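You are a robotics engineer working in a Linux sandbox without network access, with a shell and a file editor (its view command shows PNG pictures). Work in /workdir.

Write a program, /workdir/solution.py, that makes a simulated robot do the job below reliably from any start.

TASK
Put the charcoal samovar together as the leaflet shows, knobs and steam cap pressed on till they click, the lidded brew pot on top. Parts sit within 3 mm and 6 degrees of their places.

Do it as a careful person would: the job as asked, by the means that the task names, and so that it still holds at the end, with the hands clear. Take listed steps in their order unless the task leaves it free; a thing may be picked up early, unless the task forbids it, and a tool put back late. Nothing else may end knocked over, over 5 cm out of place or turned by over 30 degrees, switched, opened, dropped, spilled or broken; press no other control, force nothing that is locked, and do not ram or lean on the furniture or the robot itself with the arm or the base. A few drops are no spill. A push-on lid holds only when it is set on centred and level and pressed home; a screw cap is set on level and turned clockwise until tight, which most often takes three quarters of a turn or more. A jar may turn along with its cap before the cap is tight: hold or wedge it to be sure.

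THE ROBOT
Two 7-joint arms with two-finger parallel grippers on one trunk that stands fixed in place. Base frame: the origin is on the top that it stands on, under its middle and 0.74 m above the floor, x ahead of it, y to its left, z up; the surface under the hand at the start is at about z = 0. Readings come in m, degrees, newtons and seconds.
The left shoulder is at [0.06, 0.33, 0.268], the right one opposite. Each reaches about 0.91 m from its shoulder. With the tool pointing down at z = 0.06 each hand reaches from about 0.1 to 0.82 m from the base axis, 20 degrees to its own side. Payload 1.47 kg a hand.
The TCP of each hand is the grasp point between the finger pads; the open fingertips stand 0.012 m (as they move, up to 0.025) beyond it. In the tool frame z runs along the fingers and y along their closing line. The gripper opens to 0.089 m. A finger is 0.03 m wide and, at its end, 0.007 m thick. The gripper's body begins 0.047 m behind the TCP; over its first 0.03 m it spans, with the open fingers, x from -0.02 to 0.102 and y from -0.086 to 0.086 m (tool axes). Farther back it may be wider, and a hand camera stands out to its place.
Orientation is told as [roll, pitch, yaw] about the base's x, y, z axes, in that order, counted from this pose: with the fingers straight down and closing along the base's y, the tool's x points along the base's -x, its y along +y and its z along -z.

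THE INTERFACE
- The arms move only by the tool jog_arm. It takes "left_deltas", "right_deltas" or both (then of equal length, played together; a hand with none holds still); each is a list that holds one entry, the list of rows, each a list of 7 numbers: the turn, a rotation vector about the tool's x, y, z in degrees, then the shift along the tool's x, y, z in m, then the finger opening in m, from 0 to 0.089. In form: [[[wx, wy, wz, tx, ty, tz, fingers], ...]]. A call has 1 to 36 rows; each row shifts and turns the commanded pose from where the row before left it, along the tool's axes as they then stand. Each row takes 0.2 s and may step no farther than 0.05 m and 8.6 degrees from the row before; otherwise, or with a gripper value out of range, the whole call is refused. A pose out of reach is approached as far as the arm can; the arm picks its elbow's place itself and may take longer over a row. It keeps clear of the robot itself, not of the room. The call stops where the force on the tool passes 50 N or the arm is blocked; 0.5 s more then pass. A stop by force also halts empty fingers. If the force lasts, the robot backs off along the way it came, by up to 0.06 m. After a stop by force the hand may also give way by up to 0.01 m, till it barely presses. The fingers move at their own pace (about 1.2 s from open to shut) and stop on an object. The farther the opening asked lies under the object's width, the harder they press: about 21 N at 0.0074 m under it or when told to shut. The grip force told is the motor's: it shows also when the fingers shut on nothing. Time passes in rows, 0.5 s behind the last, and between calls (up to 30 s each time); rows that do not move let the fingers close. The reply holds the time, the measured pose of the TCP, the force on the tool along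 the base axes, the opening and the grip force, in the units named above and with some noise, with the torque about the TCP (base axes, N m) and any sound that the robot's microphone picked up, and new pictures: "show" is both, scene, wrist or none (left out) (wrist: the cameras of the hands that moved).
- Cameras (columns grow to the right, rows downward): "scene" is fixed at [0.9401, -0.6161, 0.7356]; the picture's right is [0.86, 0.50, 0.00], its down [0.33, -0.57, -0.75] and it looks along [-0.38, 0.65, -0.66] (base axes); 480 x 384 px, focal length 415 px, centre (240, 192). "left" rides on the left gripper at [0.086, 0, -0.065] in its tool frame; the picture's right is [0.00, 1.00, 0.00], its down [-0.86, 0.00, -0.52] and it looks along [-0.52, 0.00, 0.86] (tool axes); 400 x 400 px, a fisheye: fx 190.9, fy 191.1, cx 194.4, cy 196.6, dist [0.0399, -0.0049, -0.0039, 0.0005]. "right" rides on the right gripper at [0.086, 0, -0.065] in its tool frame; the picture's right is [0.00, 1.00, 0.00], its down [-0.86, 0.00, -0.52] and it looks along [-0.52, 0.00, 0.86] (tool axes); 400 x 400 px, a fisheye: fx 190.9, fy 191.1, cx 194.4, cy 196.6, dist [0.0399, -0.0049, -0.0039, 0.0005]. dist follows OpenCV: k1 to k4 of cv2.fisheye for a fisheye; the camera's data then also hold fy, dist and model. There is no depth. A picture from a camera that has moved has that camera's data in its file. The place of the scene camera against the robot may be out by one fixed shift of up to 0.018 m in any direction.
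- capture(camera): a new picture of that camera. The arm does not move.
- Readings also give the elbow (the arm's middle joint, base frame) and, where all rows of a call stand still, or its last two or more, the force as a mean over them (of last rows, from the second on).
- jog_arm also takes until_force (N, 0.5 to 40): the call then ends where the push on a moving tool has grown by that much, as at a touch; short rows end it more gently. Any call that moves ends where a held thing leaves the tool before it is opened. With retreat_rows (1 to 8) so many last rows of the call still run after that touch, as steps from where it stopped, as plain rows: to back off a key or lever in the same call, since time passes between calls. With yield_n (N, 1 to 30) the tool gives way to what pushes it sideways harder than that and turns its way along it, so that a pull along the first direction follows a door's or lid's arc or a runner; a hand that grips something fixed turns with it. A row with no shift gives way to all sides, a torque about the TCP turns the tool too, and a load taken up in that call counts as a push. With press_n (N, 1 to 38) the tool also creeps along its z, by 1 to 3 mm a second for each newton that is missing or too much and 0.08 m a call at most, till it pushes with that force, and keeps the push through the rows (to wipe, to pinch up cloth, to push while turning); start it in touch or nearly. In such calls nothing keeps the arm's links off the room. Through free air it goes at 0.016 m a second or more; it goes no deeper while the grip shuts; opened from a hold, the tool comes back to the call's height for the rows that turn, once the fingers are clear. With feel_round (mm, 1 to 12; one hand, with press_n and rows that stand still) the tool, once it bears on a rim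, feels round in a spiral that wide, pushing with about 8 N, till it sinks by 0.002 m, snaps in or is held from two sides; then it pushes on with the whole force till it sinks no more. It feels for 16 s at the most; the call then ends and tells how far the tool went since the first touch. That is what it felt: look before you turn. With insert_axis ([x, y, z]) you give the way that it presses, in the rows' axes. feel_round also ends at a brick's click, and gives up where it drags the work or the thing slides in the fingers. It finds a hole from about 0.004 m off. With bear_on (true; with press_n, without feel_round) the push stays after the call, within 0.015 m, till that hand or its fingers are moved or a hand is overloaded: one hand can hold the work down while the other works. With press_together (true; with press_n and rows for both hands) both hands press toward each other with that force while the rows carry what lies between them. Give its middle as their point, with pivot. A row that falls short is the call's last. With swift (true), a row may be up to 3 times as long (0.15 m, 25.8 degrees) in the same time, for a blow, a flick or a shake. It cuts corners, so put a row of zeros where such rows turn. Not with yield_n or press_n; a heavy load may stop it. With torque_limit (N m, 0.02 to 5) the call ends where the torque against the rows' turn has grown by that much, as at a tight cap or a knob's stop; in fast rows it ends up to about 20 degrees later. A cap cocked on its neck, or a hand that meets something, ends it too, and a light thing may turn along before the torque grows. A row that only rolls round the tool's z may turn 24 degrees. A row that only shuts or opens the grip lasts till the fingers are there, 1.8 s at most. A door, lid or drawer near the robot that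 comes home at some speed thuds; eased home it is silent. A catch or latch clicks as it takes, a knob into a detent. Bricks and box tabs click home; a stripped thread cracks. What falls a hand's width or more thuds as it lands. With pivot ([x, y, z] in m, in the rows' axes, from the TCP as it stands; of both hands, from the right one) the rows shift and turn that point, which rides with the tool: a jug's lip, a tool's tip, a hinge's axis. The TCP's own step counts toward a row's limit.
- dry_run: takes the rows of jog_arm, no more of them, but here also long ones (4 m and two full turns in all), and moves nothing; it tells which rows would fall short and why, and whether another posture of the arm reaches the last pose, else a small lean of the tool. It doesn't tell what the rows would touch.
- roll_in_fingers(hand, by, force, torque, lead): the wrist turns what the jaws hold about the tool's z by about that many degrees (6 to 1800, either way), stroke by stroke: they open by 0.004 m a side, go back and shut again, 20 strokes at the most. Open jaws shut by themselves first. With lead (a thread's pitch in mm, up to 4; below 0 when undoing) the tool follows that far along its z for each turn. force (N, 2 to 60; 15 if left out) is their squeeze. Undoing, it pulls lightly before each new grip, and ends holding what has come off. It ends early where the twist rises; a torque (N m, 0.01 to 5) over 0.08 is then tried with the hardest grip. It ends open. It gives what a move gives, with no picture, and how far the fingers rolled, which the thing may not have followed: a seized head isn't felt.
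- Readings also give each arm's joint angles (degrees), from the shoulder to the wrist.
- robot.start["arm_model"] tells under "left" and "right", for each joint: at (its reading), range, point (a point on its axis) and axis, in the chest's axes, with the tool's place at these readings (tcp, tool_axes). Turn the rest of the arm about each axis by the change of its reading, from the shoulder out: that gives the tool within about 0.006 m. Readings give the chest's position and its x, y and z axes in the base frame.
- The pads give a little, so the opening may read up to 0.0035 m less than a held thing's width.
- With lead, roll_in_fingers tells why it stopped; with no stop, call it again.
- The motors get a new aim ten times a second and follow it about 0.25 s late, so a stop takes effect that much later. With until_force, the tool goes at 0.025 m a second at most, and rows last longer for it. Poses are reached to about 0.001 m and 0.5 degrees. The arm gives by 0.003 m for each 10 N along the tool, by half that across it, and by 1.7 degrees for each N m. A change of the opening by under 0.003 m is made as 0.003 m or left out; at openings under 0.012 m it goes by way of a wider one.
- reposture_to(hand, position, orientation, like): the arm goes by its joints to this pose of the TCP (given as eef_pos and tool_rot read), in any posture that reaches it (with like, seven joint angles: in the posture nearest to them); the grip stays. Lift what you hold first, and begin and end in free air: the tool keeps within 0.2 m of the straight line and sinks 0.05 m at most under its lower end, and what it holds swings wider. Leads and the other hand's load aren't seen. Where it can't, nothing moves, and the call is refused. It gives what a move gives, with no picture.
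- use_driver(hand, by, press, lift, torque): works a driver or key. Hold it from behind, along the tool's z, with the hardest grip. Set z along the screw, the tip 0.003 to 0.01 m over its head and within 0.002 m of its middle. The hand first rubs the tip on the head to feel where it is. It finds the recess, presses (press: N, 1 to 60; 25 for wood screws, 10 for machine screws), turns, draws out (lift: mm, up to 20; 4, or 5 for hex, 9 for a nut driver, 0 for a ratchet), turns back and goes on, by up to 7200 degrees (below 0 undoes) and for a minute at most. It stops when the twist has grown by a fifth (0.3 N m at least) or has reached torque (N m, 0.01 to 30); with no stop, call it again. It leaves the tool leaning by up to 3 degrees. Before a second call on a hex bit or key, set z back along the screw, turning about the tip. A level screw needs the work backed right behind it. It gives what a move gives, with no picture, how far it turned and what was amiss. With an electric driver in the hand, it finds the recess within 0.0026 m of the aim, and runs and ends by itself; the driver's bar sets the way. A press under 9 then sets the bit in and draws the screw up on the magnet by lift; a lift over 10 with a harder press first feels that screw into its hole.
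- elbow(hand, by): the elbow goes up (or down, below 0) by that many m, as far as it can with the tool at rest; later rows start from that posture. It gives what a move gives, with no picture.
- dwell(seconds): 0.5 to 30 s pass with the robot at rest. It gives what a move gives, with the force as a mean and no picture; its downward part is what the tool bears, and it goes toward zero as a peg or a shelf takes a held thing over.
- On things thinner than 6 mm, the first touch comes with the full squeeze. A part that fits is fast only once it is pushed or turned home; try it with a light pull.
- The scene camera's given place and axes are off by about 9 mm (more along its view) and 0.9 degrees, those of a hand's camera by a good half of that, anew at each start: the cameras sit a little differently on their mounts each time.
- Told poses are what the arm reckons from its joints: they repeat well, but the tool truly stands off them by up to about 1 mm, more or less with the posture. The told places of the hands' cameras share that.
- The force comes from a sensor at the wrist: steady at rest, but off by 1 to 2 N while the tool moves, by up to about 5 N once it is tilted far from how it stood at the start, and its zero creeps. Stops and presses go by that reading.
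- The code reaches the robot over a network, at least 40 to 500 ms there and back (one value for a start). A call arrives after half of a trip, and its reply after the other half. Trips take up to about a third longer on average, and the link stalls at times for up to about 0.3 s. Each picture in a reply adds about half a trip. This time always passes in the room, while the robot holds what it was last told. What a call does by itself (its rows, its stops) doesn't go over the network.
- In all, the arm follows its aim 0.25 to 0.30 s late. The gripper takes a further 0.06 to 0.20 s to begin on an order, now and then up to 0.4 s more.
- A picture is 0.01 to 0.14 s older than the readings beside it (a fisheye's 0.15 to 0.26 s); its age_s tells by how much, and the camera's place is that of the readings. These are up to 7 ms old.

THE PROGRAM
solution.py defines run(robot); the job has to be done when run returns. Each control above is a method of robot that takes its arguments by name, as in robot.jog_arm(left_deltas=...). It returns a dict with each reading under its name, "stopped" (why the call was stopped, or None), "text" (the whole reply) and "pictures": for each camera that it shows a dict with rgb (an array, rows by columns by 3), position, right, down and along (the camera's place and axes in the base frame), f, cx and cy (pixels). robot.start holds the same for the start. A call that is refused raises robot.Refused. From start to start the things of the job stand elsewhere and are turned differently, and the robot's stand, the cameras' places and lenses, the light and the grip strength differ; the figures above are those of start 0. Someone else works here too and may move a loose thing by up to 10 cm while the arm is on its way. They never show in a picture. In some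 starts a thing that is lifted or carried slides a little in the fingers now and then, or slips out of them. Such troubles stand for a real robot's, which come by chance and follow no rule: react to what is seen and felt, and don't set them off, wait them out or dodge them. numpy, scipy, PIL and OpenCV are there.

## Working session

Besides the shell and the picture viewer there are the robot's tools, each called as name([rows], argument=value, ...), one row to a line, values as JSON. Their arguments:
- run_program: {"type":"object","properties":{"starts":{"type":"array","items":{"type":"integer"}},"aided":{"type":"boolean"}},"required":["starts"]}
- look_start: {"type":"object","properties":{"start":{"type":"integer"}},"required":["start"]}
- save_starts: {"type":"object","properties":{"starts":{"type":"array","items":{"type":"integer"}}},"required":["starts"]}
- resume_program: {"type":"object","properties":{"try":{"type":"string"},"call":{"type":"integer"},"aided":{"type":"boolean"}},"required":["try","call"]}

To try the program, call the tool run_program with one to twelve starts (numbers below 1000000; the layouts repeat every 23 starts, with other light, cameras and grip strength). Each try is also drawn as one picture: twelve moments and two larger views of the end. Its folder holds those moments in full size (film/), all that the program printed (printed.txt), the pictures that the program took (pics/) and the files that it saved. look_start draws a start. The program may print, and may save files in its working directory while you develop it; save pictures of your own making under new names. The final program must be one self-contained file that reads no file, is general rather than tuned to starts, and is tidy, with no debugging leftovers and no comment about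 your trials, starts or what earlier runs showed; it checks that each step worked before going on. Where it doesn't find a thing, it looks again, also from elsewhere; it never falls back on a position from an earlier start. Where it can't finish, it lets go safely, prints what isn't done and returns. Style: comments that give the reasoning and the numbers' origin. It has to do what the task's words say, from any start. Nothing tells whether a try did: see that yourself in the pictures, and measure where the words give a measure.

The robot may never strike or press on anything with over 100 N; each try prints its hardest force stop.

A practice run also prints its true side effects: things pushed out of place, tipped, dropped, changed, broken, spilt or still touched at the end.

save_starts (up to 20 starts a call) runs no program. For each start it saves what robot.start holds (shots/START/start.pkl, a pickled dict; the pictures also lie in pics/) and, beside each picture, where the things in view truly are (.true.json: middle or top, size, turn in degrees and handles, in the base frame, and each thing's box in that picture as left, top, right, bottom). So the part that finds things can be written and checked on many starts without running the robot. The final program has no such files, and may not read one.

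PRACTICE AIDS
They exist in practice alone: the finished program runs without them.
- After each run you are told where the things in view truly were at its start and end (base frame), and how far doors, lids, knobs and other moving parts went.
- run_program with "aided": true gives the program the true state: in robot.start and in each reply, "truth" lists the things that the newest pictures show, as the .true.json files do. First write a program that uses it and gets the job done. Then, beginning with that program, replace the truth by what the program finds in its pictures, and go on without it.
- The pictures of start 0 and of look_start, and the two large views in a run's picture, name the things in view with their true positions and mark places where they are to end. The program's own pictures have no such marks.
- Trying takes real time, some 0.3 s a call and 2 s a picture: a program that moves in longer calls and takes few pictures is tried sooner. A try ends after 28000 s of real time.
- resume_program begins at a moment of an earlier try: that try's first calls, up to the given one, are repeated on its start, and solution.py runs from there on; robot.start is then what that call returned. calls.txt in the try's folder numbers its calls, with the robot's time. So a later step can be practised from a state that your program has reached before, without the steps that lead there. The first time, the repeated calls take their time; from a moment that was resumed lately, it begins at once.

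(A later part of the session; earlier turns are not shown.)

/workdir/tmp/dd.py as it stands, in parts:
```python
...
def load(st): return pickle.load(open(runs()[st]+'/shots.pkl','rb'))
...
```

```bash
cd /workdir; cat runs/013_start11/printed.txt | head -60; cat tmp/aided_assembly.py; cat tmp/t9.py tmp/t6.py; cat dv.py | head -60
```

```text
park t 5.7 [ -1.7 -42.6 -19.1 133.7 -12.7  87.4 -15.3] err [-0.2  0.   0. ] [-0.2 -0.   0.1] None
 rep t 7.3 [-29.  -39.5  -0.9 134.2  -0.5  85.3 -29.7] err [-0.2 -0.4 -0.5] [-0.2  0.   0. ] None
t: 7.3
left_eef_pos: [0.2998, 0.4696, 0.3295]
left_tool_rot: [0.2, 0.0, 180.0]
left_ft_force: [0.1, -0.1, 0.4]
left_wrist_torque: [0.01, 0.01, 0.01]
left_grip_width: 0.0888
left_gripper_force: 0.0
left_joint angles: [-29.0, -39.5, -0.9, 134.2, -0.5, 85.3, -29.7]
left_elbow: [-0.0679, 0.26, 0.528]
right_eef_pos: [0.3714, -0.1232, 0.3684]
right_tool_rot: [0.1, 0.0, 0.0]
right_ft_force: [0.0, -0.1, 0
0 (0.0, array([-30.2, -39.5,   0. , 134.2,  -0. ,  85.3, -30.2]))
jog t 13.1 [ -4.  -42.2 -17.6 134.  -11.8  86.8 -16.3] err [ 0.  -0.3 -0.5] [-0.1 -0.1 -0.2] None
 rep t 14.7 [-28.9 -39.6  -0.8 134.3  -0.6  85.2 -29.5] err [-0.1  0.1 -0.3] [-0.1  0.   0. ] None
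 rest t 16.1 [-28.8 -39.6  -0.9 134.3  -0.7  85.2 -29.4] err [-0.1  0.1  0. ] [-0.1 -0.1 -0.1] None
1 (0.0, array([  3.2,  12.9,   0. ,  97.2,  -0. ,  69.8, 123.2]))
jog t 21.5 [-30.   16.2  38.   96.7 -10.5  71.  130.2] err [ 0.3 -0.5 -0.4] [-0.1  0.3  0.2] None
2 (0.0, array([   3.2,   12.9,    0. ,   97.3,   -0. ,   69.8, -116.8]))
jog t 33.1 [-56.5  33.9  76.9  95.7 -33.8  77.8 -94.1] err [ 0.5  0.2 -0.2] [ 0.  -0.2 -0.1] None
 rep t 35.6 [   2.7   13.     0.4   97.1    0.1   70.  -116.9] err [ 0.1  0.  -0.4] [ 0.2  0.1 -0. ] None
 rest t 37.1 [   2.6   13.1    0.5   97.     0.    70.1 -116.9] err [ 0.1 -0.1 -0.3] [0.1 0.2 0. ] None
3 (inf, None)
jog t 47.4 [ 38.6  50.  -11.4  31.5   8.9  98.9 112.6] err [ 0.3  0.  -0.6] [0.2 0.  0.1] None
 elb t 48.6 [ 38.6  49.9 -11.4  31.5   8.9  98.9 112.5] err [ 0.3 -0.2 -0.3] [0.2 0.  0.1] None
 elb t 49.7 [ 38.6  49.9 -11.4  31.5   8.9  98.9 112.5] err [ 0.3 -0.2 -0.3] [0.2 0.  0.1] None
 rest t 51.1 [ 38.6  49.9 -11.4  31.5   8.9  98.9 112.5] err [ 0.3 -0.2 -0.3] [0.2 0.  0.1] None
 rep t 52.6 [ 38.6  49.9 -11.4  31.5   8.9  98.9 112.5] err [ 0.3 -0.2 -0.3] [0.2 0.  0.1] None
 rest t 54.1 [ 38.6  49.9 -11.4  31.5   8.9  98.9 112.5] err [ 0.3 -0.2 -0.3] [0.2 0.  0.1] None
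4 (0.0, array([  5.1, -26. ,   0. , 138.2,  -0. ,  67.8, -64.9]))
jog t 59.2 [ 31.9 -28.5 -23.  137.8 -11.3  69.1 -54.7] err [-0.6  0.4  0.5] [0.2 0.  0.1] None
5 (0.0, array([-16.3,   4.9,   0. , 122.8,  44.9,  74.1, -37.8]))
jog t 63.6 [ 26.    6.7 -44.  122.3  48.4  77.3 -40.2] err [-0.6 -0.3  0.7] [ 0.1  0.1 -0.1] None
 rep t 65.5 [-14.6   4.9  -1.8 122.7  45.   74.2 -37.8] err [0.  0.1 0.1] [ 0.   0.1 -0.1] None
 rest t 67.0 [-14.5   5.   -1.9 122.7  45.   74.2 -37.8] err [0.  0.2 0. ] [ 0.   0.1 -0.1] None
6 (0.0, array([ 23.9,   8.7,   0. , 117.5, -41.2,  79.2,  41.3]))
jog t 71.0 [  2.7   9.5  22.4 117.  -43.8  81.5  43.3] err [0.2 0.  0.4] [-0.   0.  -0.1] None
 rep t 72.5 [ 18.5   8.7   5.6 117.4 -41.7  79.7  41.8] err [-0.4  0.1 -0.1] [ 0.1 -0.  -0.1] None
 rest t 73.9 [ 18.4   8.7   5.7 117.4 -41.7  79.7  41.8] err [-0.4  0.1 -0.2] [ 0.1 -0.  -0.1] None
7 (inf, None)
jog t 79.6 [-20.9 -18.6  15.6 161.7 -40.8 -11.9 129.5] err [ 0.1  0.1 -0.6] [ 0.1 -0.1 -0.1] None
 elb t 80.7 [-20.7 -18.7  15.4 161.7 -40.8 -11.8 129.5] err [ 0.1 -0.1 -0.1] [-0.  -0.1 -0.1] None
 elb t 81.8 [-20.7 -18.6  15.4 161.7 -40.8 -11.8 129.5] err [ 0.1 -0.1 -0.2] [-0.  -0.1 -0.1] None
 rest t 83.2 [-20.7 -18.6  15.4 161.7 -40.8 -11.8 129.5] err [ 0.1 -0.1 -0.2] [-0.  -0.1 -0.1] None
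8 (0.0, array([  2.8,  30.6,   0. ,  81.3,   1.9, 108. ,  92.8]))
jog t 87.0 [ 25.5  34.  -31.2  81.1  12.8 109.5  82.2] err [-0.4  0.1  0. ] [0.1 0.  0.2] None
 rep t 88.7 [  3.3  30.6  -0.7  81.1   2.2 108.2  92.7] err [0.3 0.  0.5] [ 0.   0.  -0.2] None
 rest t 90.1 [  3.4  30.7  -0.9  81.1   2.3 108.2  92.6] err [0.2 0.1 0.3] [ 0.   0.  -0.2] None
9 (0.0062006578046058395, array([29.5, 43.4,  0. , 55. , -7.9, 68.6, 11.5]))
jog t 95.7 [ 21.4  44.8  16.   53.7 -20.3  70.8  16.2] err [-0.2  0.3  0.4] [-0.3  0.1  0.1] None
 rep t 97.1 [29.1 43.7  0.8 54.3 -8.6 69.1 11.7] err [0.2 0.  0.6] [-0.2  0.   0.1] None
 rest t 98.5 [29.1 43.7  0.9 54.4 -8.7 69.1 11.7] err [0.1 0.1 0.2] [-0.2  0.   0.1] None
 rep t 101.7 [  8.   -7.5  -3.7 113.3  -0.6  74.1 124.4] err [-0.2  0.3 -0.2] [-0.1 -0.   0. ] None
 rep t 106.7 [ 30.1  35.4   2.3  55.8  -1.2  88.8 -77.9] err [-0.5  0.1  0.5] [ 0.1  0.  -0.1] None
 rep t 109.4 [-28.6 -39.7  -1.3 134.4  -0.6  85.1 -29.3] err [-0.1  0.1 -0.8] [ 0.1 -0.2 -0.2] None
import sys; sys.path.insert(0,'/workdir')
from ex import *
import re
def ext(w): return np.interp(w*1e3,[0,20,30,50,70,89],[24.2,25,24.8,22.9,18.8,12.3])*1e-3
def run(robot):
    e=Ex(robot)
    try: body(e)
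    finally: e.save()
def body(e):
    t=e.get('charcoal samovar'); S=Pose([*t['centre'][:2],0],turn(Z*t['yaw']))@Pose([0,.029,0]); sy=t['yaw']
    rng=np.random.default_rng(1)
    park={'left':Pose([.3,.45,.35],tool_turn(180)),'right':Pose([.3,-.45,.35],tool_turn(180))}
    for a in (e.L,e.R): e.go(a,park[a.name],.38)
    for a in (e.L,e.R):
        for yaw in np.linspace(30,330,4):
            for k in range(20):
                if e.view(a,S.p+[0,0,.12],rng.uniform(.13,.26),yaw,rng.uniform(35,88),'cal',(rng.uniform(-12,35),rng.uniform(-30,30)),.25): break
        e.go(a,park[a.name],.3)
    def say(a,tag):
        tx=e.link.reading['text']; snd=[l for l in tx.split('\n') if re.search('heard|click',l,re.I)]
        print(' ',tag,S.inv(a.pose.p)*1e3,'F',a.read('ft_force'),'w',round(a.width*1e3,1),a.read('gripper_force'),str(e.link.reading['stopped'])[-95:-55],snd)
    def settle(a,goal):
        a.follow([goal],rest=2); a.follow([Pose(a.aim.p+goal.p-a.pose.p,goal.R@a.pose.R.T@a.aim.R)],rest=1)
    def do(*A,**K):
        for k in range(3):
            if once(*A,**K): return
    def once(a,name,k,width,tip,yaws,goal,goalyaw,period,press,show=True,H=.3,dx=0):
        """tip: fingertip height over the part's underside; goal: the part's underside in samovar frame (mm)"""
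        o=e.L if a is e.R else e.R
        t=e.get('charcoal samovar'); S2=Pose([*t['centre'][:2],0],turn(Z*t['yaw']))@Pose([0,.029,0])
        if np.linalg.norm(S2.p-S.p)>.0012: S.p=S2.p; print('moved',S.p)
        t=[t for t in e.truth if t['name']==name and np.linalg.norm(np.array(t['centre'])[:2]-S.p[:2])>.1 and t['centre'][2]<.1][0]
        c=np.array(t['centre']); a.opening=min(.089,width+.022)
        e.view(a,c,.17,180,80,'pre '+name,height=H)
        t=min([t for t in e.truth if t['name']==name],key=lambda t:np.linalg.norm(np.array(t['centre'])-c)); c=np.array(t['centre']); z0=c[2]-t['size'][2]/2
        best=[]
        for y in yaws:
          for m in range(int(360/period)):
            g=Pose([c[0],c[1],z0+tip+ext(width)],tool_turn(t['yaw']+y)); g=g.shifted(g.R[:,0]*dx)
            T=Pose(S(np.array(goal)*1e-3)+[0,0,tip+ext(width)],tool_turn(sy+goalyaw+y+m*period)); T=T.shifted(T.R[:,0]*dx)
            best.append((a.chain.strain(g)[0]+a.chain.strain(T)[0]+a.chain.strain(T.shifted([0,0,.06]))[0]+1e-4*abs(a.chain.wind(T)-180)+1e-4*abs(a.chain.wind(g)-180),len(best),g,T))
        s,_,g,T=min(best); print(name,t['centre'],t['yaw'],'strain',round(s,2))
        e.go(a,g.shifted([0,0,.04]),.15); settle(a,g.shifted([0,0,.04])); a.follow([a.aim.shifted([0,0,-.04])],step=.01,rest=1); e.snap(a,'around '+name)
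        a.opening=0; a.follow([a.aim]); say(a,'shut'); e.snap(a,'shut '+name)
        a.follow([a.aim.shifted([0,0,.05])],step=.015); a.follow([a.aim],rest=3); say(a,'lift'); r=e.snap(a,'held '+name)
        if a.width<width-.003:
            a.opening=.089; e.go(a,Pose([*a.aim.p[:2],.2],a.aim.R)); r=e.snap(a,'lost '+name); print('LOST',[(t['centre'],t['tilt']) for t in r['truth'] if t['name']==name]); return False
        if show:
            P=np.array([.45,a.chain.side*.08,.36]); oy=270 if o is e.L else 90
            for j,y in enumerate((180,90,135) if a is e.R else (180,270,225)):
                e.go(a,Pose(P,tool_turn(y+(0 if a is e.R else 0))),.3)
                for el in ((5,-22) if j%2==0 else (-22,5)):
                    if not e.view(o,P-[0,0,.03],.2+width*.4,oy,el,'seen '+name,height=.33): print('no view',el)
            e.snap(a,'held '+name); e.go(o,park[o.name],.35)
        up=.02 if name not in('copper flue','ring lid') else .1 if name=='copper flue' else .05
        e.go(a,T.shifted([0,0,up]),max(H,T.p[2]+up)); settle(a,T.shifted([0,0,up])); say(a,'over'); r=e.snap(a,'over '+name)
        for t in r['truth']:
            if t['name']==name and t['centre'][2]>.1: print('   truth',S.inv(t['centre'])*1e3,t['yaw']-sy,t['tilt'])
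        a.follow([a.aim.shifted([0,0,-up-.02])],step=.002,until_force=3); say(a,'touch'); e.snap(a,'touch '+name)
        for f in press:
            a.follow([a.aim],rest=6,press_n=f); say(a,f'press {f}')
        e.snap(a,'felt '+name)
        a.opening=width+.012; a.follow([a.aim]); say(a,'open')
        a.follow([a.aim.shifted([0,0,.06])],step=.01); r=e.snap(a,'after '+name)
        for t in r['truth']:
            if t['name'] in(name,'charcoal samovar') and t['centre'][2]>.07: print('   truth',t['name'],S.inv(t['centre'])*1e3,t['yaw']-sy,t['tilt'])
        if max(press)>30:
            a.opening=0; a.follow([a.aim]); a.follow([a.aim.shifted([0,0,-.06])],step=.002,until_force=3); say(a,'tip touch')
            for f in (20,37): a.follow([a.aim],rest=8,press_n=f); say(a,f'tip press {f}')
            a.follow([a.aim.shifted([0,0,.04])],step=.01); r=e.snap(a,'pressed '+name)
            print([(S.inv(t['centre'])*1e3,t['tilt']) for t in r['truth'] if t['name']==name])
        a.follow([Pose([*a.aim.p[:2],max(H,a.aim.p[2])],a.aim.R)]); return True
    R,L=e.R,e.L; rd=range(0,360,30)
    do(R,'wooden grip',0,.018,.002,(90,270),(88,0,116.6),0,180,[4])
    do(R,'wooden grip',0,.018,.002,(90,270),(-88,0,116.6),0,180,[4],show=False)
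    do(R,'tap key',0,.006,.031,(0,180),(0,-88,73),0,180,[5,15],show=False)
    do(R,'copper flue',0,.032,.095,rd,(0,0,66.5),0,30,[5,15],show=False)
    e.go(R,park['right'],.3)
    do(L,'ring lid',0,.044,.019,(0,180),(0,0,143),0,360,[5,15],show=False)
    e.go(L,park['left'],.3)
    def tang(name,w,tip,x,y,z,show):
        t=[t for t in e.truth if t['name']==name and t['centre'][2]<.1][0]
        do(R,name,0,w,tip,(bearing([x,y])-t['yaw']+sy+180*k for k in(0,1)),(x,y,z),t['yaw']-sy,180,[6,12,20,35],False)
    tang('steam cap',.017,.006,0,40,155,True)
    tang('black lid knob',.02,.009,40,0,155,True)
    tang('black lid knob',.02,.009,-40,0,155,False)
    e.go(R,park['right'],.3)
    do(L,'samovar crown',0,.058,.02,rd,(0,0,175),0,30,[5,15])
    do(L,'little brew pot',0,.058,.02,(0,180),(0,0,195),0,360,[4],H=.34)
    do(L,'brew pot lid',0,.013,.015,rd,(0,0,240),0,30,[3],H=.34)
    for yaw in (200,250,300):
        for el in (10,35,65): e.view(L,S.p+[0,0,.2],.21,yaw,el,'end',height=.36)
    e.go(L,park['left'],.36)
    for yaw in (50,100,150):
        for el in (10,35,65): e.view(R,S.p+[0,0,.2],.21,yaw,el,'end',height=.36)
    e.go(R,park['right'],.36)
from dd import *
S=shots('010'); C=cams_of(); Mo,sam=pickle.load(open('tmp/r010.pkl','rb'))
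for h in C: C[h].mount=Mo[h]
ims=[]
for t,h,r,l in S:
    w=t.split()[0]; name=t[len(w)+1:]
    if w=='around': prev=(t,h,r,l)
    if w not in('shut','held','over','touch'): continue
    T=tool_of(l,h); v=View(r['pictures'][h],C[h],T,l[h+'_grip_width']); k=KIND[name]
    if w=='shut':
        us=[u for u in r['truth'] if u['name']==name]
        if not us: us=[u for u in prev[2]['truth'] if u['name']==name]
        u=min(us,key=lambda u:np.linalg.norm(u['centre']-T.p)); held=T.inv@tpose(u); m=held(k.middle); held=held.shifted(-Y*m[1]); print(name,m*1e3)
    if l[h+'_grip_width']<.003: continue
    p0=Thing(k,T@held); p=fit(p0,[v],[],np.array([.002,.0003,.002,.5,4,3*(k.period==360)]),(4,3,2,1.5),T.R)
    d=np.r_[(p.middle-p0.middle)@T.R*1e3,turn_of(p.pose.R@p0.pose.R.T)@T.R]; print('  ',w,d,np.array(support(p0,[v],[])),round(support(p,[v],[])[0],2))
    if w in('held','over') and k in(KEY,CAP,KNOB,POT_LID,GRIP): ims.append(draw(v,[p],p.middle,k.radius*1.3+.004,300))
    prev=(t,h,r,l)
sheet(ims,6,'tmp/a.png')
from dd import *
import time
MOUNT.update(pickle.load(open('tmp/mounts2.pkl','rb'))); F=pickle.load(open('tmp/found.pkl','rb')); KN={k.name:k for k in KIND.values()}
only=sys.argv[1].split(',') if sys.argv[1:] else None; res={}; ims=[]; rng=np.random.default_rng(0)
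for st in runs():
    S=load(st); C=cams_of(st); th=[Thing(KN[n],Pose(p,R)) for n,p,R in F[st]]; ground=ground_of(th[2:4])
    idx=[i for i,s in enumerate(S) if s[0].startswith('close')]; groups=[]
    for i in idx:
        if groups and S[groups[-1][0]][0]==S[i][0] and len(groups[-1])<3: groups[-1].append(i)
        else: groups.append([i])
    for g in groups:
        name=S[g[0]][0][6:]; h=S[g[0]][1]; k=KIND[name]
        if (st in(1,15) and h=='right') or (only and not any(o in name for o in only)): continue
        V=[View(r['pictures'][h],C[h],tool_of(l,h),l[h+'_grip_width']) for t,h,r,l in (S[i] for i in g)]
        us=[[u for u in S[i][2]['truth'] if u['name']==name] for i in g]
        if not us[-1]: continue
        u=min(us[-1],key=lambda u:np.linalg.norm(V[-1].project(np.array(u['centre']))-[200,225])); c=np.array(u['centre'])
        if any(U and min(np.linalg.norm(c-w['centre']) for w in U)>.003 for U in us): print(st,name,'moved'); continue
        others=[t for t in th if np.linalg.norm(t.middle-c)>.012 and t.kind is not SAMOVAR]+[Thing(SAMOVAR,tpose(truth_of(S,'cal','right')['charcoal samovar'][0]))]
        t=time.time(); p,m=examine(k,c+rng.normal(size=3)*.002,V,others,ground); t=time.time()-t
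        tl=angle(p.pose.axis,Z); e=np.linalg.norm(p.middle-c)*1e3; txt=f'{st}:{e:.1f}'
        if k is GRIP: dt=(bearing(p.pose.axis)-u['yaw'])%180-90; txt+=f'/y{dt:.0f}'
        else:
            tl=min(tl,180-tl) if k.reversible else tl; dt=tl-u['tilt']
            if u['tilt'] or tl>.1: txt+=f"/t{tl:.0f}({u['tilt']})"
            if k.period: dy=(bearing(p.pose.R[:,0])-u['yaw']+k.period/2)%k.period-k.period/2; txt+=f'/y{dy:.0f}'; dt=max(abs(dt),abs(dy)*(u['tilt']<20))
        txt+=f'/m{m*10:.0f}'+'*'*(3-len(g))
        if e>2.5 or abs(dt)>4: txt='!'+txt; ims+=[draw(v,[p],c,k.radius*1.6,200) for v in (V*3)[:3]]
        res.setdefault(name,[]).append((txt,t))
for n,L in res.items(): print(n,'%.1fs'%np.mean([t for _,t in L]),' '.join(t for t,_ in L))
if ims: sheet(ims[:54],9,'tmp/a.png')
"""dev helpers on top of sol.py"""
import os; os.environ['OPENBLAS_NUM_THREADS']='1'; os.environ['OMP_NUM_THREADS']='1'
import sys,pickle,json; sys.path.insert(0,'/workdir'); sys.path.insert(0,'/workdir/tmp')
from sol import *
from sheet import sheet
np.set_printoptions(precision=2,suppress=True,linewidth=160)
def shots(run,name='shots.pkl'):
    import glob
    run=glob.glob(f'/workdir/runs/{run}*')[0]
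    return pickle.load(open(f'{run}/{name}','rb'))
def crop(v,P,half,n=400,gamma=.75,up=Z):
    z=np.asarray(P)-v.pose.p; D=np.linalg.norm(z); z=z/D
    x=unit(np.cross(z,up)); y=np.cross(z,x)
    g=(np.arange(n)-(n-1)/2)*2*half/n
    Q=np.asarray(P)+g[None,:,None]*x+g[:,None,None]*y
    uv=v.project(Q).astype(np.float32)
    im=cv2.remap(v.rgb,uv,None,cv2.INTER_CUBIC); im=(255*(im/255.)**gamma).astype(np.uint8)
    def to(Xp):
        q=np.asarray(Xp)-v.pose.p; return np.stack([q@x,q@y],-1)/(q@z)[...,None]*D*n/(2*half)+(n-1)/2
    return im,to
def vis_edges(shape,pose,v):
    eye=pose.inv(v.pose.p); P,T,ok=shape.edges(eye); idx=np.nonzero(ok)[0]
    d=np.linalg.norm(P[idx]-eye,axis=1); t,_=shape.cast(eye,(P[idx]-eye)/d[:,None])
    return pose(P[idx[t>d-3e-4]])
def dots(im,uv,col=(0,255,255),r=0):
    for u,w in uv:
        if abs(u)<1e4 and abs(w)<1e4: cv2.circle(im,(int(round(u)),int(round(w))),r,col,-1)
def overlay(v,shape,pose,half,n=400,centre=None,r=0,up=Z):
    im,to=crop(v,pose.p if centre is None else pose(centre),half,n,up=up); dots(im,to(vis_edges(shape,pose,v)),r=r); return im
def mount6(m): return Pose(m[:3],turn(m[3:]))
def gn(fun,x,steps,prior,scales,x0=None):
    x=np.array(x,float); x0=np.zeros_like(x) if x0 is None else x0; prior=np.asarray(prior,float)
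    for sc in scales:
        r=fun(x); Jm=np.stack([(fun(x+e)-r)/h for e,h in zip(np.diag(steps),steps)],1)
        dx=np.zeros_like(x)
        for _ in range(5):
            w=1/(1+((r+Jm@dx)/sc)**2)**2/sc**2
            H=Jm.T@(Jm*w[:,None])+np.diag(1/prior**2)
            dx=-np.linalg.solve(H,Jm.T@(w*r)+(x-x0)/prior**2)
        x=x+dx
    return x,np.sqrt(np.diag(np.linalg.inv(H)))
```

View /workdir/start0/pics/000_scene.png

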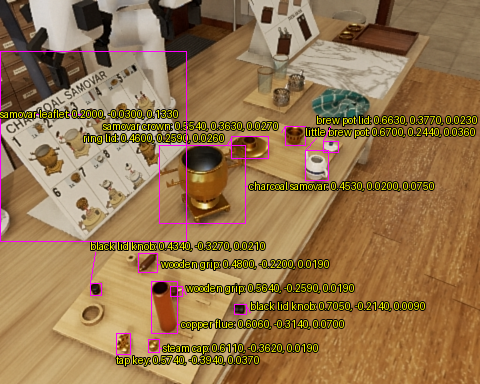

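```bash
cd /workdir; cat tmp/list.py; for s in 0 16 2; do echo == $s; ./py tmp/list.py $s; done; cat shots/0/pics/000_scene.true.json | head -c 1200; ls shots/0 shots/0/pics
```

```text
import json,glob,sys,pickle
for s in map(int,sys.argv[1:]):
    seen={}
    for c in ['scene','left','right']:
        for t in json.load(open(f'shots/{s}/pics/000_{c}.true.json'))['things']:
            seen[(t['name'],tuple(t['centre']))]=t
    st=pickle.load(open(f'shots/{s}/start.pkl','rb'))
    print('--- start',s,st['left_eef_pos'],st['right_eef_pos'],st['pictures']['scene']['position'])
    for k,t in sorted(seen.items()):
        print(f"  {t['name']:20s}",t['centre'],t['size'],t['yaw'],t['tilt'],{k:v for k,v in t.items() if k not in('name','centre','size','yaw','tilt','box','foot_top_z')} or '')
== 0
--- start 0 [0.3784, 0.1007, 0.4007] [0.358, -0.1575, 0.4008] [ 0.9401 -0.6161  0.7356]
  black lid knob       [0.434, -0.327, 0.021] [0.02, 0.02, 0.021] 120.0 0 
  black lid knob       [0.705, -0.214, 0.009] [0.02, 0.02, 0.021] -91.0 81 
  brew pot lid         [0.663, 0.377, 0.023] [0.04, 0.04, 0.026] 161.0 0 
  charcoal samovar     [0.453, 0.02, 0.075] [0.192, 0.173, 0.15] -123.0 0 
  copper flue          [0.606, -0.314, 0.07] [0.032, 0.032, 0.12] 4.0 0 
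  little brew pot      [0.67, 0.244, 0.036] [0.102, 0.058, 0.052] -33.0 0 
  ring lid             [0.46, 0.259, 0.026] [0.108, 0.108, 0.032] 89.0 0 
  samovar crown        [0.554, 0.363, 0.027] [0.058, 0.058, 0.034] 83.0 0 
  samovar leaflet      [0.2, -0.03, 0.133] [0.42, 0.193, 0.265] 92.0 0 
  steam cap            [0.611, -0.362, 0.019] [0.017, 0.017, 0.018] 179.0 0 
  tap key              [0.574, -0.394, 0.037] [0.032, 0.018, 0.053] 97.0 0 
  wooden grip          [0.48, -0.22, 0.019] [0.018, 0.055, 0.018] -1.0 0 
  wooden grip          [0.564, -0.259, 0.019] [0.018, 0.055, 0.018] -47.0 0 
== 16
--- start 16 [0.3883, 0.0438, 0.3144] [0.3582, -0.2934, 0.3298] [ 1.1798 -0.7859  1.055 ]
  black lid knob       [0.397, -0.327, 0.009] [0.02, 0.02, 0.021] 59.0 84 
  black lid knob       [0.559, -0.224, 0.011] [0.02, 0.02, 0.021] 89.0 180 
  brew pot lid         [0.654, 0.242, 0.023] [0.04, 0.04, 0.026] 9.0 0 
  charcoal samovar     [0.544, -0.084, 0.075] [0.192, 0.173, 0.15] -81.0 0 
  copper flue          [0.351, -0.467, 0.015] [0.032, 0.032, 0.12] 90.0 90 
  drying board         [0.543, 0.187, 0.005] [0.24, 0.29, 0.01] 89.0 0 
  little brew pot      [0.674, 0.112, 0.036] [0.102, 0.058, 0.052] -173.0 0 
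  polishing board      [0.562, -0.382, 0.015] [0.24, 0.29, 0.029] 91.0 0 
  ring lid             [0.456, 0.114, 0.026] [0.108, 0.108, 0.032] -159.0 0 
  samovar crown        [0.577, 0.304, 0.027] [0.058, 0.058, 0.034] 125.0 0 
  samovar leaflet      [0.213, -0.059, 0.133] [0.42, 0.193, 0.265] 91.0 0 
  steam cap            [0.505, -0.339, 0.019] [0.017, 0.017, 0.018] -18.0 0 
  tap key              [0.571, -0.409, 0.037] [0.032, 0.018, 0.053] -31.0 0 
  wooden grip          [0.599, -0.27, 0.019] [0.018, 0.055, 0.018] 159.0 9 
  wooden grip          [0.627, -0.494, 0.019] [0.018, 0.055, 0.018] -87.0 9 
== 2
--- start 2 [0.3517, 0.1728, 0.383] [0.3557, -0.1628, 0.3265] [ 0.9299 -0.5399  0.7443]
  black lid knob       [0.504, -0.26, 0.021] [0.02, 0.02, 0.021] -80.0 0 
  black lid knob       [0.593, -0.224, 0.021] [0.02, 0.02, 0.021] -147.0 0 
  brew pot lid         [0.702, 0.433, 0.018] [0.04, 0.04, 0.026] 147.0 33 
  charcoal samovar     [0.592, 0.059, 0.075] [0.192, 0.173, 0.15] 159.0 0 
  copper flue          [0.44, -0.24, 0.07] [0.032, 0.032, 0.12] -152.0 0 
  little brew pot      [0.585, 0.413, 0.036] [0.102, 0.058, 0.052] -103.0 0 
  polishing board      [0.526, -0.22, 0.015] [0.24, 0.29, 0.029] 90.0 0 
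  ring lid             [0.661, 0.268, 0.026] [0.108, 0.108, 0.032] 28.0 0 
  samovar crown        [0.39, 0.421, 0.024] [0.058, 0.058, 0.034] -102.0 23 
  samovar leaflet      [0.225, -0.021, 0.133] [0.42, 0.193, 0.265] 84.0 0 
  steam cap            [0.662, -0.1, 0.019] [0.017, 0.017, 0.018] 119.0 0 
  tap key              [0.522, -0.111, 0.022] [0.032, 0.018, 0.053] 110.0 67 
  wooden grip          [0.586, -0.288, 0.019] [0.018, 0.055, 0.018] 72.0 0 
  wooden grip          [0.661, -0.156, 0.019] [0.018, 0.055, 0.018] -152.0 0 
{"time_s": 0.0, "things": [{"name": "charcoal samovar", "centre": [0.453, 0.02, 0.075], "size": [0.192, 0.173, 0.15], "yaw": -123.0, "tilt": 0, "foot_top_z": [0.0, 0.15], "box": [159, 145, 245, 223]}, {"name": "copper flue", "centre": [0.606, -0.314, 0.07], "size": [0.032, 0.032, 0.12], "yaw": 4.0, "tilt": 0, "foot_top_z": [0.01, 0.13], "box": [151, 281, 177, 333]}, {"name": "ring lid", "centre": [0.46, 0.259, 0.026], "size": [0.108, 0.108, 0.032], "yaw": 89.0, "tilt": 0, "foot_top_z": [0.01, 0.042], "box": [231, 136, 268, 158]}, {"name": "tap key", "centre": [0.574, -0.394, 0.037], "size": [0.032, 0.018, 0.053], "yaw": 97.0, "tilt": 0, "foot_top_z": [0.01, 0.063], "box": [116, 333, 130, 354]}, {"name": "wooden grip", "centre": [0.564, -0.259, 0.019], "size": [0.018, 0.055, 0.018], "yaw": -47.0, "tilt": 0, "foot_top_z": [0.01, 0.028], "box": [170, 286, 182, 296]}, {"name": "wooden grip", "centre": [0.48, -0.22, 0.019], "size": [0.018, 0.055, 0.018], "yaw": -1.0, "tilt": 0, "foot_top_z": [0.01, 0.028], "box": [138, 253, 157, 272]}, {"name": "samovar crown", "centre": [0.554, 0.363, 0.027], "size": [0.058, 0.058, 0.034], "yaw": 83.0, "tilt": 0, "foot_top_z": [0.01, 0.044], "box": [28shots/0:
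pics
start.pkl

shots/0/pics:
000_left.json
000_left.png
000_left.true.json
000_right.json
000_right.png
000_right.true.json
000_scene.json
000_scene.png
000_scene.true.json
```

```bash
cd /workdir; ./py -c "
import pickle
s=pickle.load(open('shots/0/start.pkl','rb'))
for k,v in s.items():
    if k not in('pictures','text','truth'): print(k,v)
print({k:(v.shape if hasattr(v,'shape') else v) for k,v in s['pictures']['left'].items()})
print({k:(v.shape if hasattr(v,'shape') else v) for k,v in s['pictures']['scene'].items()})
"; cat runs/010_start11/printed.txt | head -130 | cut -c1-170
```

```text
stopped None
t 0.0
left_eef_pos [0.3784, 0.1007, 0.4007]
left_tool_rot [0.0, 0.0, 0.0]
left_ft_force [0.0, 0.0, 0.0]
left_wrist_torque [0.0, 0.0, 0.0]
left_grip_width 0.0888
left_gripper_force 0.0
left_joint angles [38.0, -14.9, -1.9, 104.0, -0.5, 90.9, -143.8]
left_elbow [0.0409, 0.3471, 0.5648]
right_eef_pos [0.358, -0.1575, 0.4008]
right_tool_rot [-0.2, 0.1, -0.1]
right_ft_force [0.0, 0.0, 0.0]
right_wrist_torque [0.0, 0.0, 0.0]
right_grip_width 0.0888
right_gripper_force 0.0
right_joint angles [64.5, -27.0, -24.5, 111.3, -10.9, 93.7, -138.2]
right_elbow [0.0408, -0.4209, 0.551]
chest position [-0.0001, -0.0, 0.2679]
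chest axes [[1.0, 0.0, 0.0], [0.0, 1.0, 0.0], [0.0, 0.0, 1.0]]
arm_model {'left': {'at': [38.02, -14.95, -1.86, 104.03, -0.49, 90.92, -143.78], 'range': [[-175.0, 175.0], [-116.0, 118.0], [-175.0, 175.0], [-3.0, 181.0], [-175.0, 175.0], [-95.0, 178.0], [-175.0, 175.0]], 'point': [[0.06, 0.33, 0.0], [0.06, 0.33, 0.0], [0.0005, 0.3765, 0.2831], [0.0415, 0.3467, 0.2967], [0.3171, 0.1456, 0.3796], [0.3171, 0.1456, 0.3796], [0.3785, 0.1007, 0.2825]], 'axis': [[0.0, 0.0, -1.0], [0.616, 0.7878, 0.0], [0.2032, -0.1589, -0.9662], [0.5909, 0.8067, -0.0084], [-0.8067, 0.5908, -0.0158], [0.5908, 0.8068, 0.0002], [0.0001, -0.0002, 1.0]], 'slides': [False, False, False, False, False, False, False], 'tcp': [0.3784, 0.1007, 0.1327], 'tool_axes': [[-1.0, -0.0001, 0.0001], [-0.0001, 1.0, 0.0002], [-0.0001, 0.0002, -1.0]]}, 'right': {'at': [64.48, -27.03, -24.46, 111.31, -10.89, 93.74, -138.2], 'range': [[-175.0, 175.0], [-116.0, 118.0], [-175.0, 175.0], [-3.0, 181.0], [-175.0, 175.0], [-95.0, 178.0], [-175.0, 175.0]], 'point': [[0.06, -0.33, 0.0], [0.06, -0.33, 0.0], [0.0026, -0.4502, 0.261], [0.0406, -0.4211, 0.2828], [0.3019, -0.2075, 0.3799], [0.3019, -0.2075, 0.3799], [0.3583, -0.1572, 0.2826]], 'axis': [[0.0, 0.0, 1.0], [-0.9024, 0.4309, 0.0], [-0.1958, -0.4101, 0.8908], [-0.6626, 0.725, 0.1881], [0.7447, 0.6646, 0.0617], [-0.6658, 0.7461, -0.0005], [-0.0023, -0.0027, -1.0]], 'slides': [False, False, False, False, False, False, False], 'tcp': [0.358, -0.1576, 0.1328], 'tool_axes': [[-1.0, 0.001, 0.0023], [0.001, 1.0, -0.0027], [-0.0023, -0.0027, -1.0]]}}
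{'position': (3,), 'right': (3,), 'down': (3,), 'along': (3,), 'f': 190.9, 'cx': 194.4, 'cy': 196.6, 'fy': 191.1, 'dist': (4,), 'model': 'fisheye', 'age_s': 0.245, 'rgb': (400, 400, 3)}
{'position': (3,), 'right': (3,), 'down': (3,), 'along': (3,), 'f': 415.3, 'cx': 240.0, 'cy': 192.0, 'age_s': 0.025, 'rgb': (384, 480, 3)}
wooden grip [0.388, -0.113, 0.019] 36.0 strain 0.23
  shut [-151.7  108.7   36.9] F [ 0.3 -0.1  0.1] w 17.8 25.7  []
  lift [-151.8  107.6   86.7] F [ 0.2  0.1 -0.4] w 17.8 26.1  []
  over [ 88.2  -0.8 163.5] F [ 0.  -0.1 -0.2] w 17.8 26.1  []
   truth [ 88.  -1. 144.] 0.0 9
  touch [ 88.6  -0.2 146.2] F [-0.1 -0.2  0.6] w 17.8 26.5  much as was asked; the commanded pose n []
  press 4 [ 88.7  -0.4 146. ] F [-1.9 -2.2  5.3] w 17.8 25.9  []
  open [ 88.6  -0.3 145.9] F [ 0.1 -0.1  0.1] w 29.6 0.0  []
   truth charcoal samovar [  0. -29.  75.] 0.0 0
   truth wooden grip [ 88.  -1. 126.] 0.0 9
wooden grip [0.504, -0.11, 0.019] 76.0 strain 0.03
  shut [-154.4  -23.4   88.3] F [ 0.3  0.1 -0.3] w 0.0 14.8  []
  lift [-153.1  -22.8  137.9] F [ 0.2  0.  -0.1] w 0.0 14.2  []
LOST [([0.479, 0.123, 0.126], 63), ([0.504, -0.11, 0.019], 9)]
moved [0.49 0.04 0.  ]
wooden grip [0.504, -0.11, 0.019] 76.0 strain 0.03
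  shut [-146.96  -11.24   36.5 ] F [ 0.3  0.1 -0.1] w 17.8 25.3  []
  lift [-146.76  -11.04   86.9 ] F [ 0.3  0.1 -0.2] w 17.8 26.1  []
  over [-88.06  -0.04 164.  ] F [ 0.3  0.3 -0.3] w 17.8 25.9  []
   truth [ 87.54  13.36 126.  ] 9.0 63
   truth [-88.46  -0.64 146.  ] 0.0 8
  touch [-88.26   0.06 159.7 ] F [0.2 0.3 0.2] w 17.8 25.5  much as was asked; the commanded pose n []
  press 4 [-88.16  -0.14 159.7 ] F [-1.1 -1.   3.9] w 17.8 25.7  []
  open [-88.16  -0.24 159.7 ] F [ 0.2  0.3 -0.1] w 29.6 0.0  ['heard: thud']
   truth charcoal samovar [  4.54 -28.64  75.  ] 9.0 0
   truth wooden grip [ 87.54  13.36 126.  ] 9.0 63
tap key [0.44, -0.193, 0.037] -9.0 strain 0.06
  shut [-229.86   52.16   65.5 ] F [0.3 0.1 0.1] w 5.9 25.1  []
  lift [-230.16   51.66  115.6 ] F [ 0.3  0.2 -0.5] w 5.9 24.6  []
  over [ -0.36 -87.64 148.  ] F [ 0.3  0.2 -0.5] w 5.9 25.2  []
   truth [ -0.46 -87.64 119.  ] 0.0 0
  touch [  0.24 -88.14 127.9 ] F [0.1 0.  0.3] w 5.9 25.5  much as was asked; the commanded pose n []
  press 5 [  0.34 -88.14 127.9 ] F [0.5 0.1 3.7] w 5.9 25.0  []
  press 15 [  0.74 -90.84 126.5 ] F [-0.3 -2.3 14.3] w 5.9 25.4  []
  open [  0.64 -91.04 127.5 ] F [0.3 0.  0. ] w 18.1 0.0  []
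   truth charcoal samovar [  4.54 -28.64  75.  ] 10.0 0
copper flue [0.511, -0.339, 0.07] 36.0 strain 0.0
  shut [-374.46  -18.84  129.  ] F [ 0.4 -0.2  0.1] w 31.8 25.9  []
  lift [-374.46  -18.74  178.8 ] F [ 0.3  0.1 -1.3] w 31.8 25.6  []
  over [ -0.36  -0.64 286.3 ] F [ 0.4  0.  -1.1] w 31.8 26.0  []
   truth [ -0.46  -0.64 227.  ] -34.0 0
  touch [  0.24  -0.24 185.6 ] F [0.3 0.1 0.2] w 31.8 26.2  much as was asked; the commanded pose n []
  press 5 [  0.44  -0.34 185.6 ] F [-0.4 -0.9  3.7] w 31.8 25.7  []
  press 15 [  1.64  -1.24 183.  ] F [-0.8 -1.4 11.9] w 31.4 25.5  []
  open [  1.64  -1.04 182.9 ] F [0.2 0.1 0.1] w 44.0 0.0  []
   truth charcoal samovar [  4.54 -28.64  75.  ] 10.0 0
   truth copper flue [ -0.46   0.36 126.  ] -36.0 0
ring lid [0.448, 0.221, 0.026] -171.0 strain 0.12
  shut [184.24  43.36  52.3 ] F [ 0.4 -0.3  0.9] w 42.9 25.8  []
  lift [184.94  43.96 102.3 ] F [ 0.4 -0.7 -1. ] w 42.9 25.7  []
  over [  0.44   0.06 235.8 ] F [ 0.3 -0.6 -0.8] w 42.9 26.0  []
   truth [  1.54   0.36 209.  ] -1.0 0
  touch [  0.14   0.36 185.4 ] F [ 0.2 -0.7 -1. ] w 42.9 25.8  much as was asked; the commanded pose n []
  press 5 [ -0.76  -0.94 185.2 ] F [-0.6  0.5  4.5] w 42.9 26.0  []
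  press 15 [ -0.96  -1.04 184.3 ] F [-3.2  1.7 12.7] w 42.9 24.8  []
  open [ -0.86  -0.94 184.3 ] F [ 0.3 -0.5  0.6] w 55.5 0.1  []
   truth charcoal samovar [  4.54 -28.64  75.  ] 10.0 0
   truth ring lid [  0.54  -0.64 159.  ] -1.0 0
steam cap [0.605, -0.311, 0.019] 127.0 strain 0.0
  shut [-348.16 -112.24   40.3 ] F [0.4 0.  0.2] w 16.6 25.8  []
  lift [-347.66 -112.94   90.6 ] F [ 0.4  0.  -0.2] w 16.6 25.6  []
  over [ -0.06  39.86 205.7 ] F [0.4 0.1 0. ] w 16.6 25.3  []
   truth [ -0.46  38.36 184.  ] 37.0 0
  touch [ -0.76  39.96 187.7 ] F [0.3 0.  0.6] w 16.6 25.7  much as was asked; the commanded pose n []
  press 6 [  0.04  39.66 187.7 ] F [-1.8 -1.7  6.7] w 16.6 25.7  []
  press 12 [  0.14  39.56 187.2 ] F [-1.9 -2.7 11. ] w 16.6 26.3  []
  press 20 [  0.34  38.76 181.6 ] F [-4.3 -5.1 20.3] w 16.6 25.9  []
  press 35 [  0.64  38.46 181.5 ] F [-10.4 -11.4  35.6] w 16.6 26.2  []
  open [  0.94  38.46 181.6 ] F [0.4 1.  1.8] w 29.2 0.1  []
   truth charcoal samovar [  4.54 -28.64  75.  ] 10.0 0
   truth steam cap [ -1.46  38.36 166.  ] 24.0 0
  tip touch [ -0.26  39.66 199.9 ] F [ 0.4 -0.1  0.6] w 0.0 20.1  much as was asked; the commanded pose n []
  tip press 20 [  1.14  38.76 199.1 ] F [-3.6 -4.3 19.9] w 0.0 20.3  []
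  tip press 37 [  2.14  38.46 198.3 ] F [-10.1  -9.4  37.2] w 0.0 20.4  ['heard: snap']
[(array([ -0.46,  39.36, 165.  ]), 0)]
black lid knob [0.682, -0.205, 0.011] 169.0 strain 0.01
  shut [-241.06 -188.94   35.8 ] F [-0.2  0.2  2.7] w 19.2 26.2  []
  lift [-241.56 -189.34   84.2 ] F [ 0.6  0.  -0.1] w 19.2 25.8  []
  over [ 40.14  -0.54 208.8 ] F [ 0.6 -0.1  0. ] w 19.2 26.3  []
   truth [ 39.54  -0.64 184.  ] 80.0 0
  touch [ 40.54  -0.84 193.  ] F [ 0.5 -0.1  0.6] w 19.2 26.0  much as was asked; the commanded pose n []
  press 6 [ 40.84  -0.84 192.9 ] F [ 0.4 -0.4  5.7] w 19.2 26.2  []
  press 12 [ 41.04  -0.84 192.8 ] F [-1.8 -3.  11.8] w 19.2 25.6  []
  press 20 [ 41.84  -1.24 190.1 ] F [-3.7 -3.8 18.9] w 19.2 25.8  []
  press 35 [ 43.74  -1.04 181.7 ] F [-7.7 -7.9 35.9] w 19.2 26.0  []
  open [ 43.64  -1.04 181.4 ] F [ 0.5 -0.2  0.4] w 31.4 0.0  []
   truth charcoal samovar [  4.54 -28.64  75.  ] 9.0 0
   truth black lid knob [ 41.54   0.36 168.  ] 80.0 0
  tip touch [ 41.14  -1.34 203.  ] F [ 0.4 -0.2  0.8] w 0.0 20.9  much as was asked; the commanded pose n []
  tip press 20 [ 42.44  -2.64 202.4 ] F [-2.3 -4.3 19.7] w 0.0 21.5  []
  tip press 37 [ 44.84  -2.14 201.5 ] F [-7.1 -6.2 36.2] w 0.0 20.3  ['heard: snap']
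[(array([ 40.54,   1.36, 167.  ]), 0), (array([-126.46, -127.64,   11.  ]), 0)]
black lid knob [0.62, -0.09, 0.011] -157.0 strain 0.01
  shut [-126.06 -127.14   35.6 ] F [-0.2 -0.5  3.1] w 19.6 26.0  []
  lift [-126.56 -127.14   84.8 ] F [ 0.6 -0.2 -0.1] w 19.6 26.0  []
  over [-40.06   0.46 208.5 ] F [ 0.5 -0.1 -0.1] w 19.2 25.5  []
   truth [ 40.54   1.36 167.  ] 80.0 0
   truth [-40.46   0.36 183.  ] -246.0 6
  touch [-40.16  -0.04 193.8 ] F [0.4 0.1 0.8] w 19.2 25.9  much as was asked; the commanded pose n []
  press 6 [-39.66  -0.24 193.5 ] F [-1.6 -1.6  5.8] w 19.2 25.5  []
  press 12 [-39.06  -0.84 193.  ] F [-2.2 -2.4 11.4] w 19.2 25.4  []
  press 20 [-38.26  -1.94 190.  ] F [-2.  -2.7 17.3] w 19.2 26.1  []
  press 35 [-37.56  -1.84 181.8 ] F [-10.3  -8.   35.7] w 19.2 25.7  ['heard: snap']
  open [-37.86  -1.74 181.7 ] F [ 0.6 -0.2  0. ] w 31.4 0.0  []
   truth charcoal samovar [  4.54 -28.64  75.  ] 9.0 0
   truth black lid knob [ 40.54   0.36 167.  ] 80.0 0
   truth black lid knob [-39.46  -1.64 167.  ] -245.0 0
  tip touch [-39.76  -0.74 201.9 ] F [ 0.4 -0.1  0.9] w 0.0 21.2  much as was asked; the commanded pose n []
  tip press 20 [-38.96  -1.44 201.7 ] F [-6.6 -6.3 19.9] w 0.0 19.9  []
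  tip press 37 [-38.76  -2.04 201.6 ] F [-12.3 -11.1  36.9] w 0.0 20.1  []
[(array([ 40.54,   0.36, 167.  ]), 0), (array([-39.46,  -2.64, 167.  ]), 0)]
samovar crown [0.404, 0.342, 0.027] 1.0 strain 0.28
  shut [305.84  89.06  51.5 ] F [ 0.  -0.7  0.6] w 58.1 25.5  []
  lift [305.84  88.66 101.  ] F [-0.1 -0.6 -0.4] w 58.1 25.2  []
  over [ -0.06  -0.54 236.4 ] F [-0.1 -0.5 -0.5] w 58.1 25.3  []
   truth [ -0.46  -0.64 212.  ] -120.0 0
  touch [ -0.76  -0.64 216.5 ] F [-0.4 -0.4  0.6] w 58.1 25.5  much as was asked; the commanded pose n []
  press 5 [ -0.86  -0.84 216.4 ] F [-0.1 -0.8  5. ] w 58.1 24.9  []
  press 15 [ -1.46  -1.84 211.3 ] F [-1.  -0.1 11.5] w 57.7 24.7  []
  open [ -1.26  -1.54 211.1 ] F [-0.1 -0.5  0.2] w 69.6 0.0  []
   truth charcoal samovar [  4.54 -28.64  75.  ] 9.0 0
   truth samovar crown [ -0.46  -1.64 192.  ] -120.0 0
little brew pot [0.601, 0.279, 0.036] -15.0 strain 0.01
  shut [ 242.84 -108.64   51.5 ] F [-0.3 -0.5  0.6] w 58.1 25.2  []
  lift [ 243.04 -108.74  101.1 ] F [-0.2 -0.6 -0.7] w 58.1 25.8  []
  over [ -0.66  -0.34 256.3 ] F [-0.4 -0.3 -0.6] w 58.1 25.5  []
   truth [ -0.46  -0.64 241.  ] 0.0 0
  touch [ -0.16  -0.44 240.3 ] F [-0.5 -0.4  0.5] w 58.1 25.6  much as was asked; the commanded pose n []
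  press 4 [ -0.26  -0.64 240.3 ] F [-1.1  0.3  2.9] w 58.1 25.4  []
  open [ -0.16  -0.34 238.3 ] F [-0.3 -0.6  0.3] w 70.3 0.0  []
```

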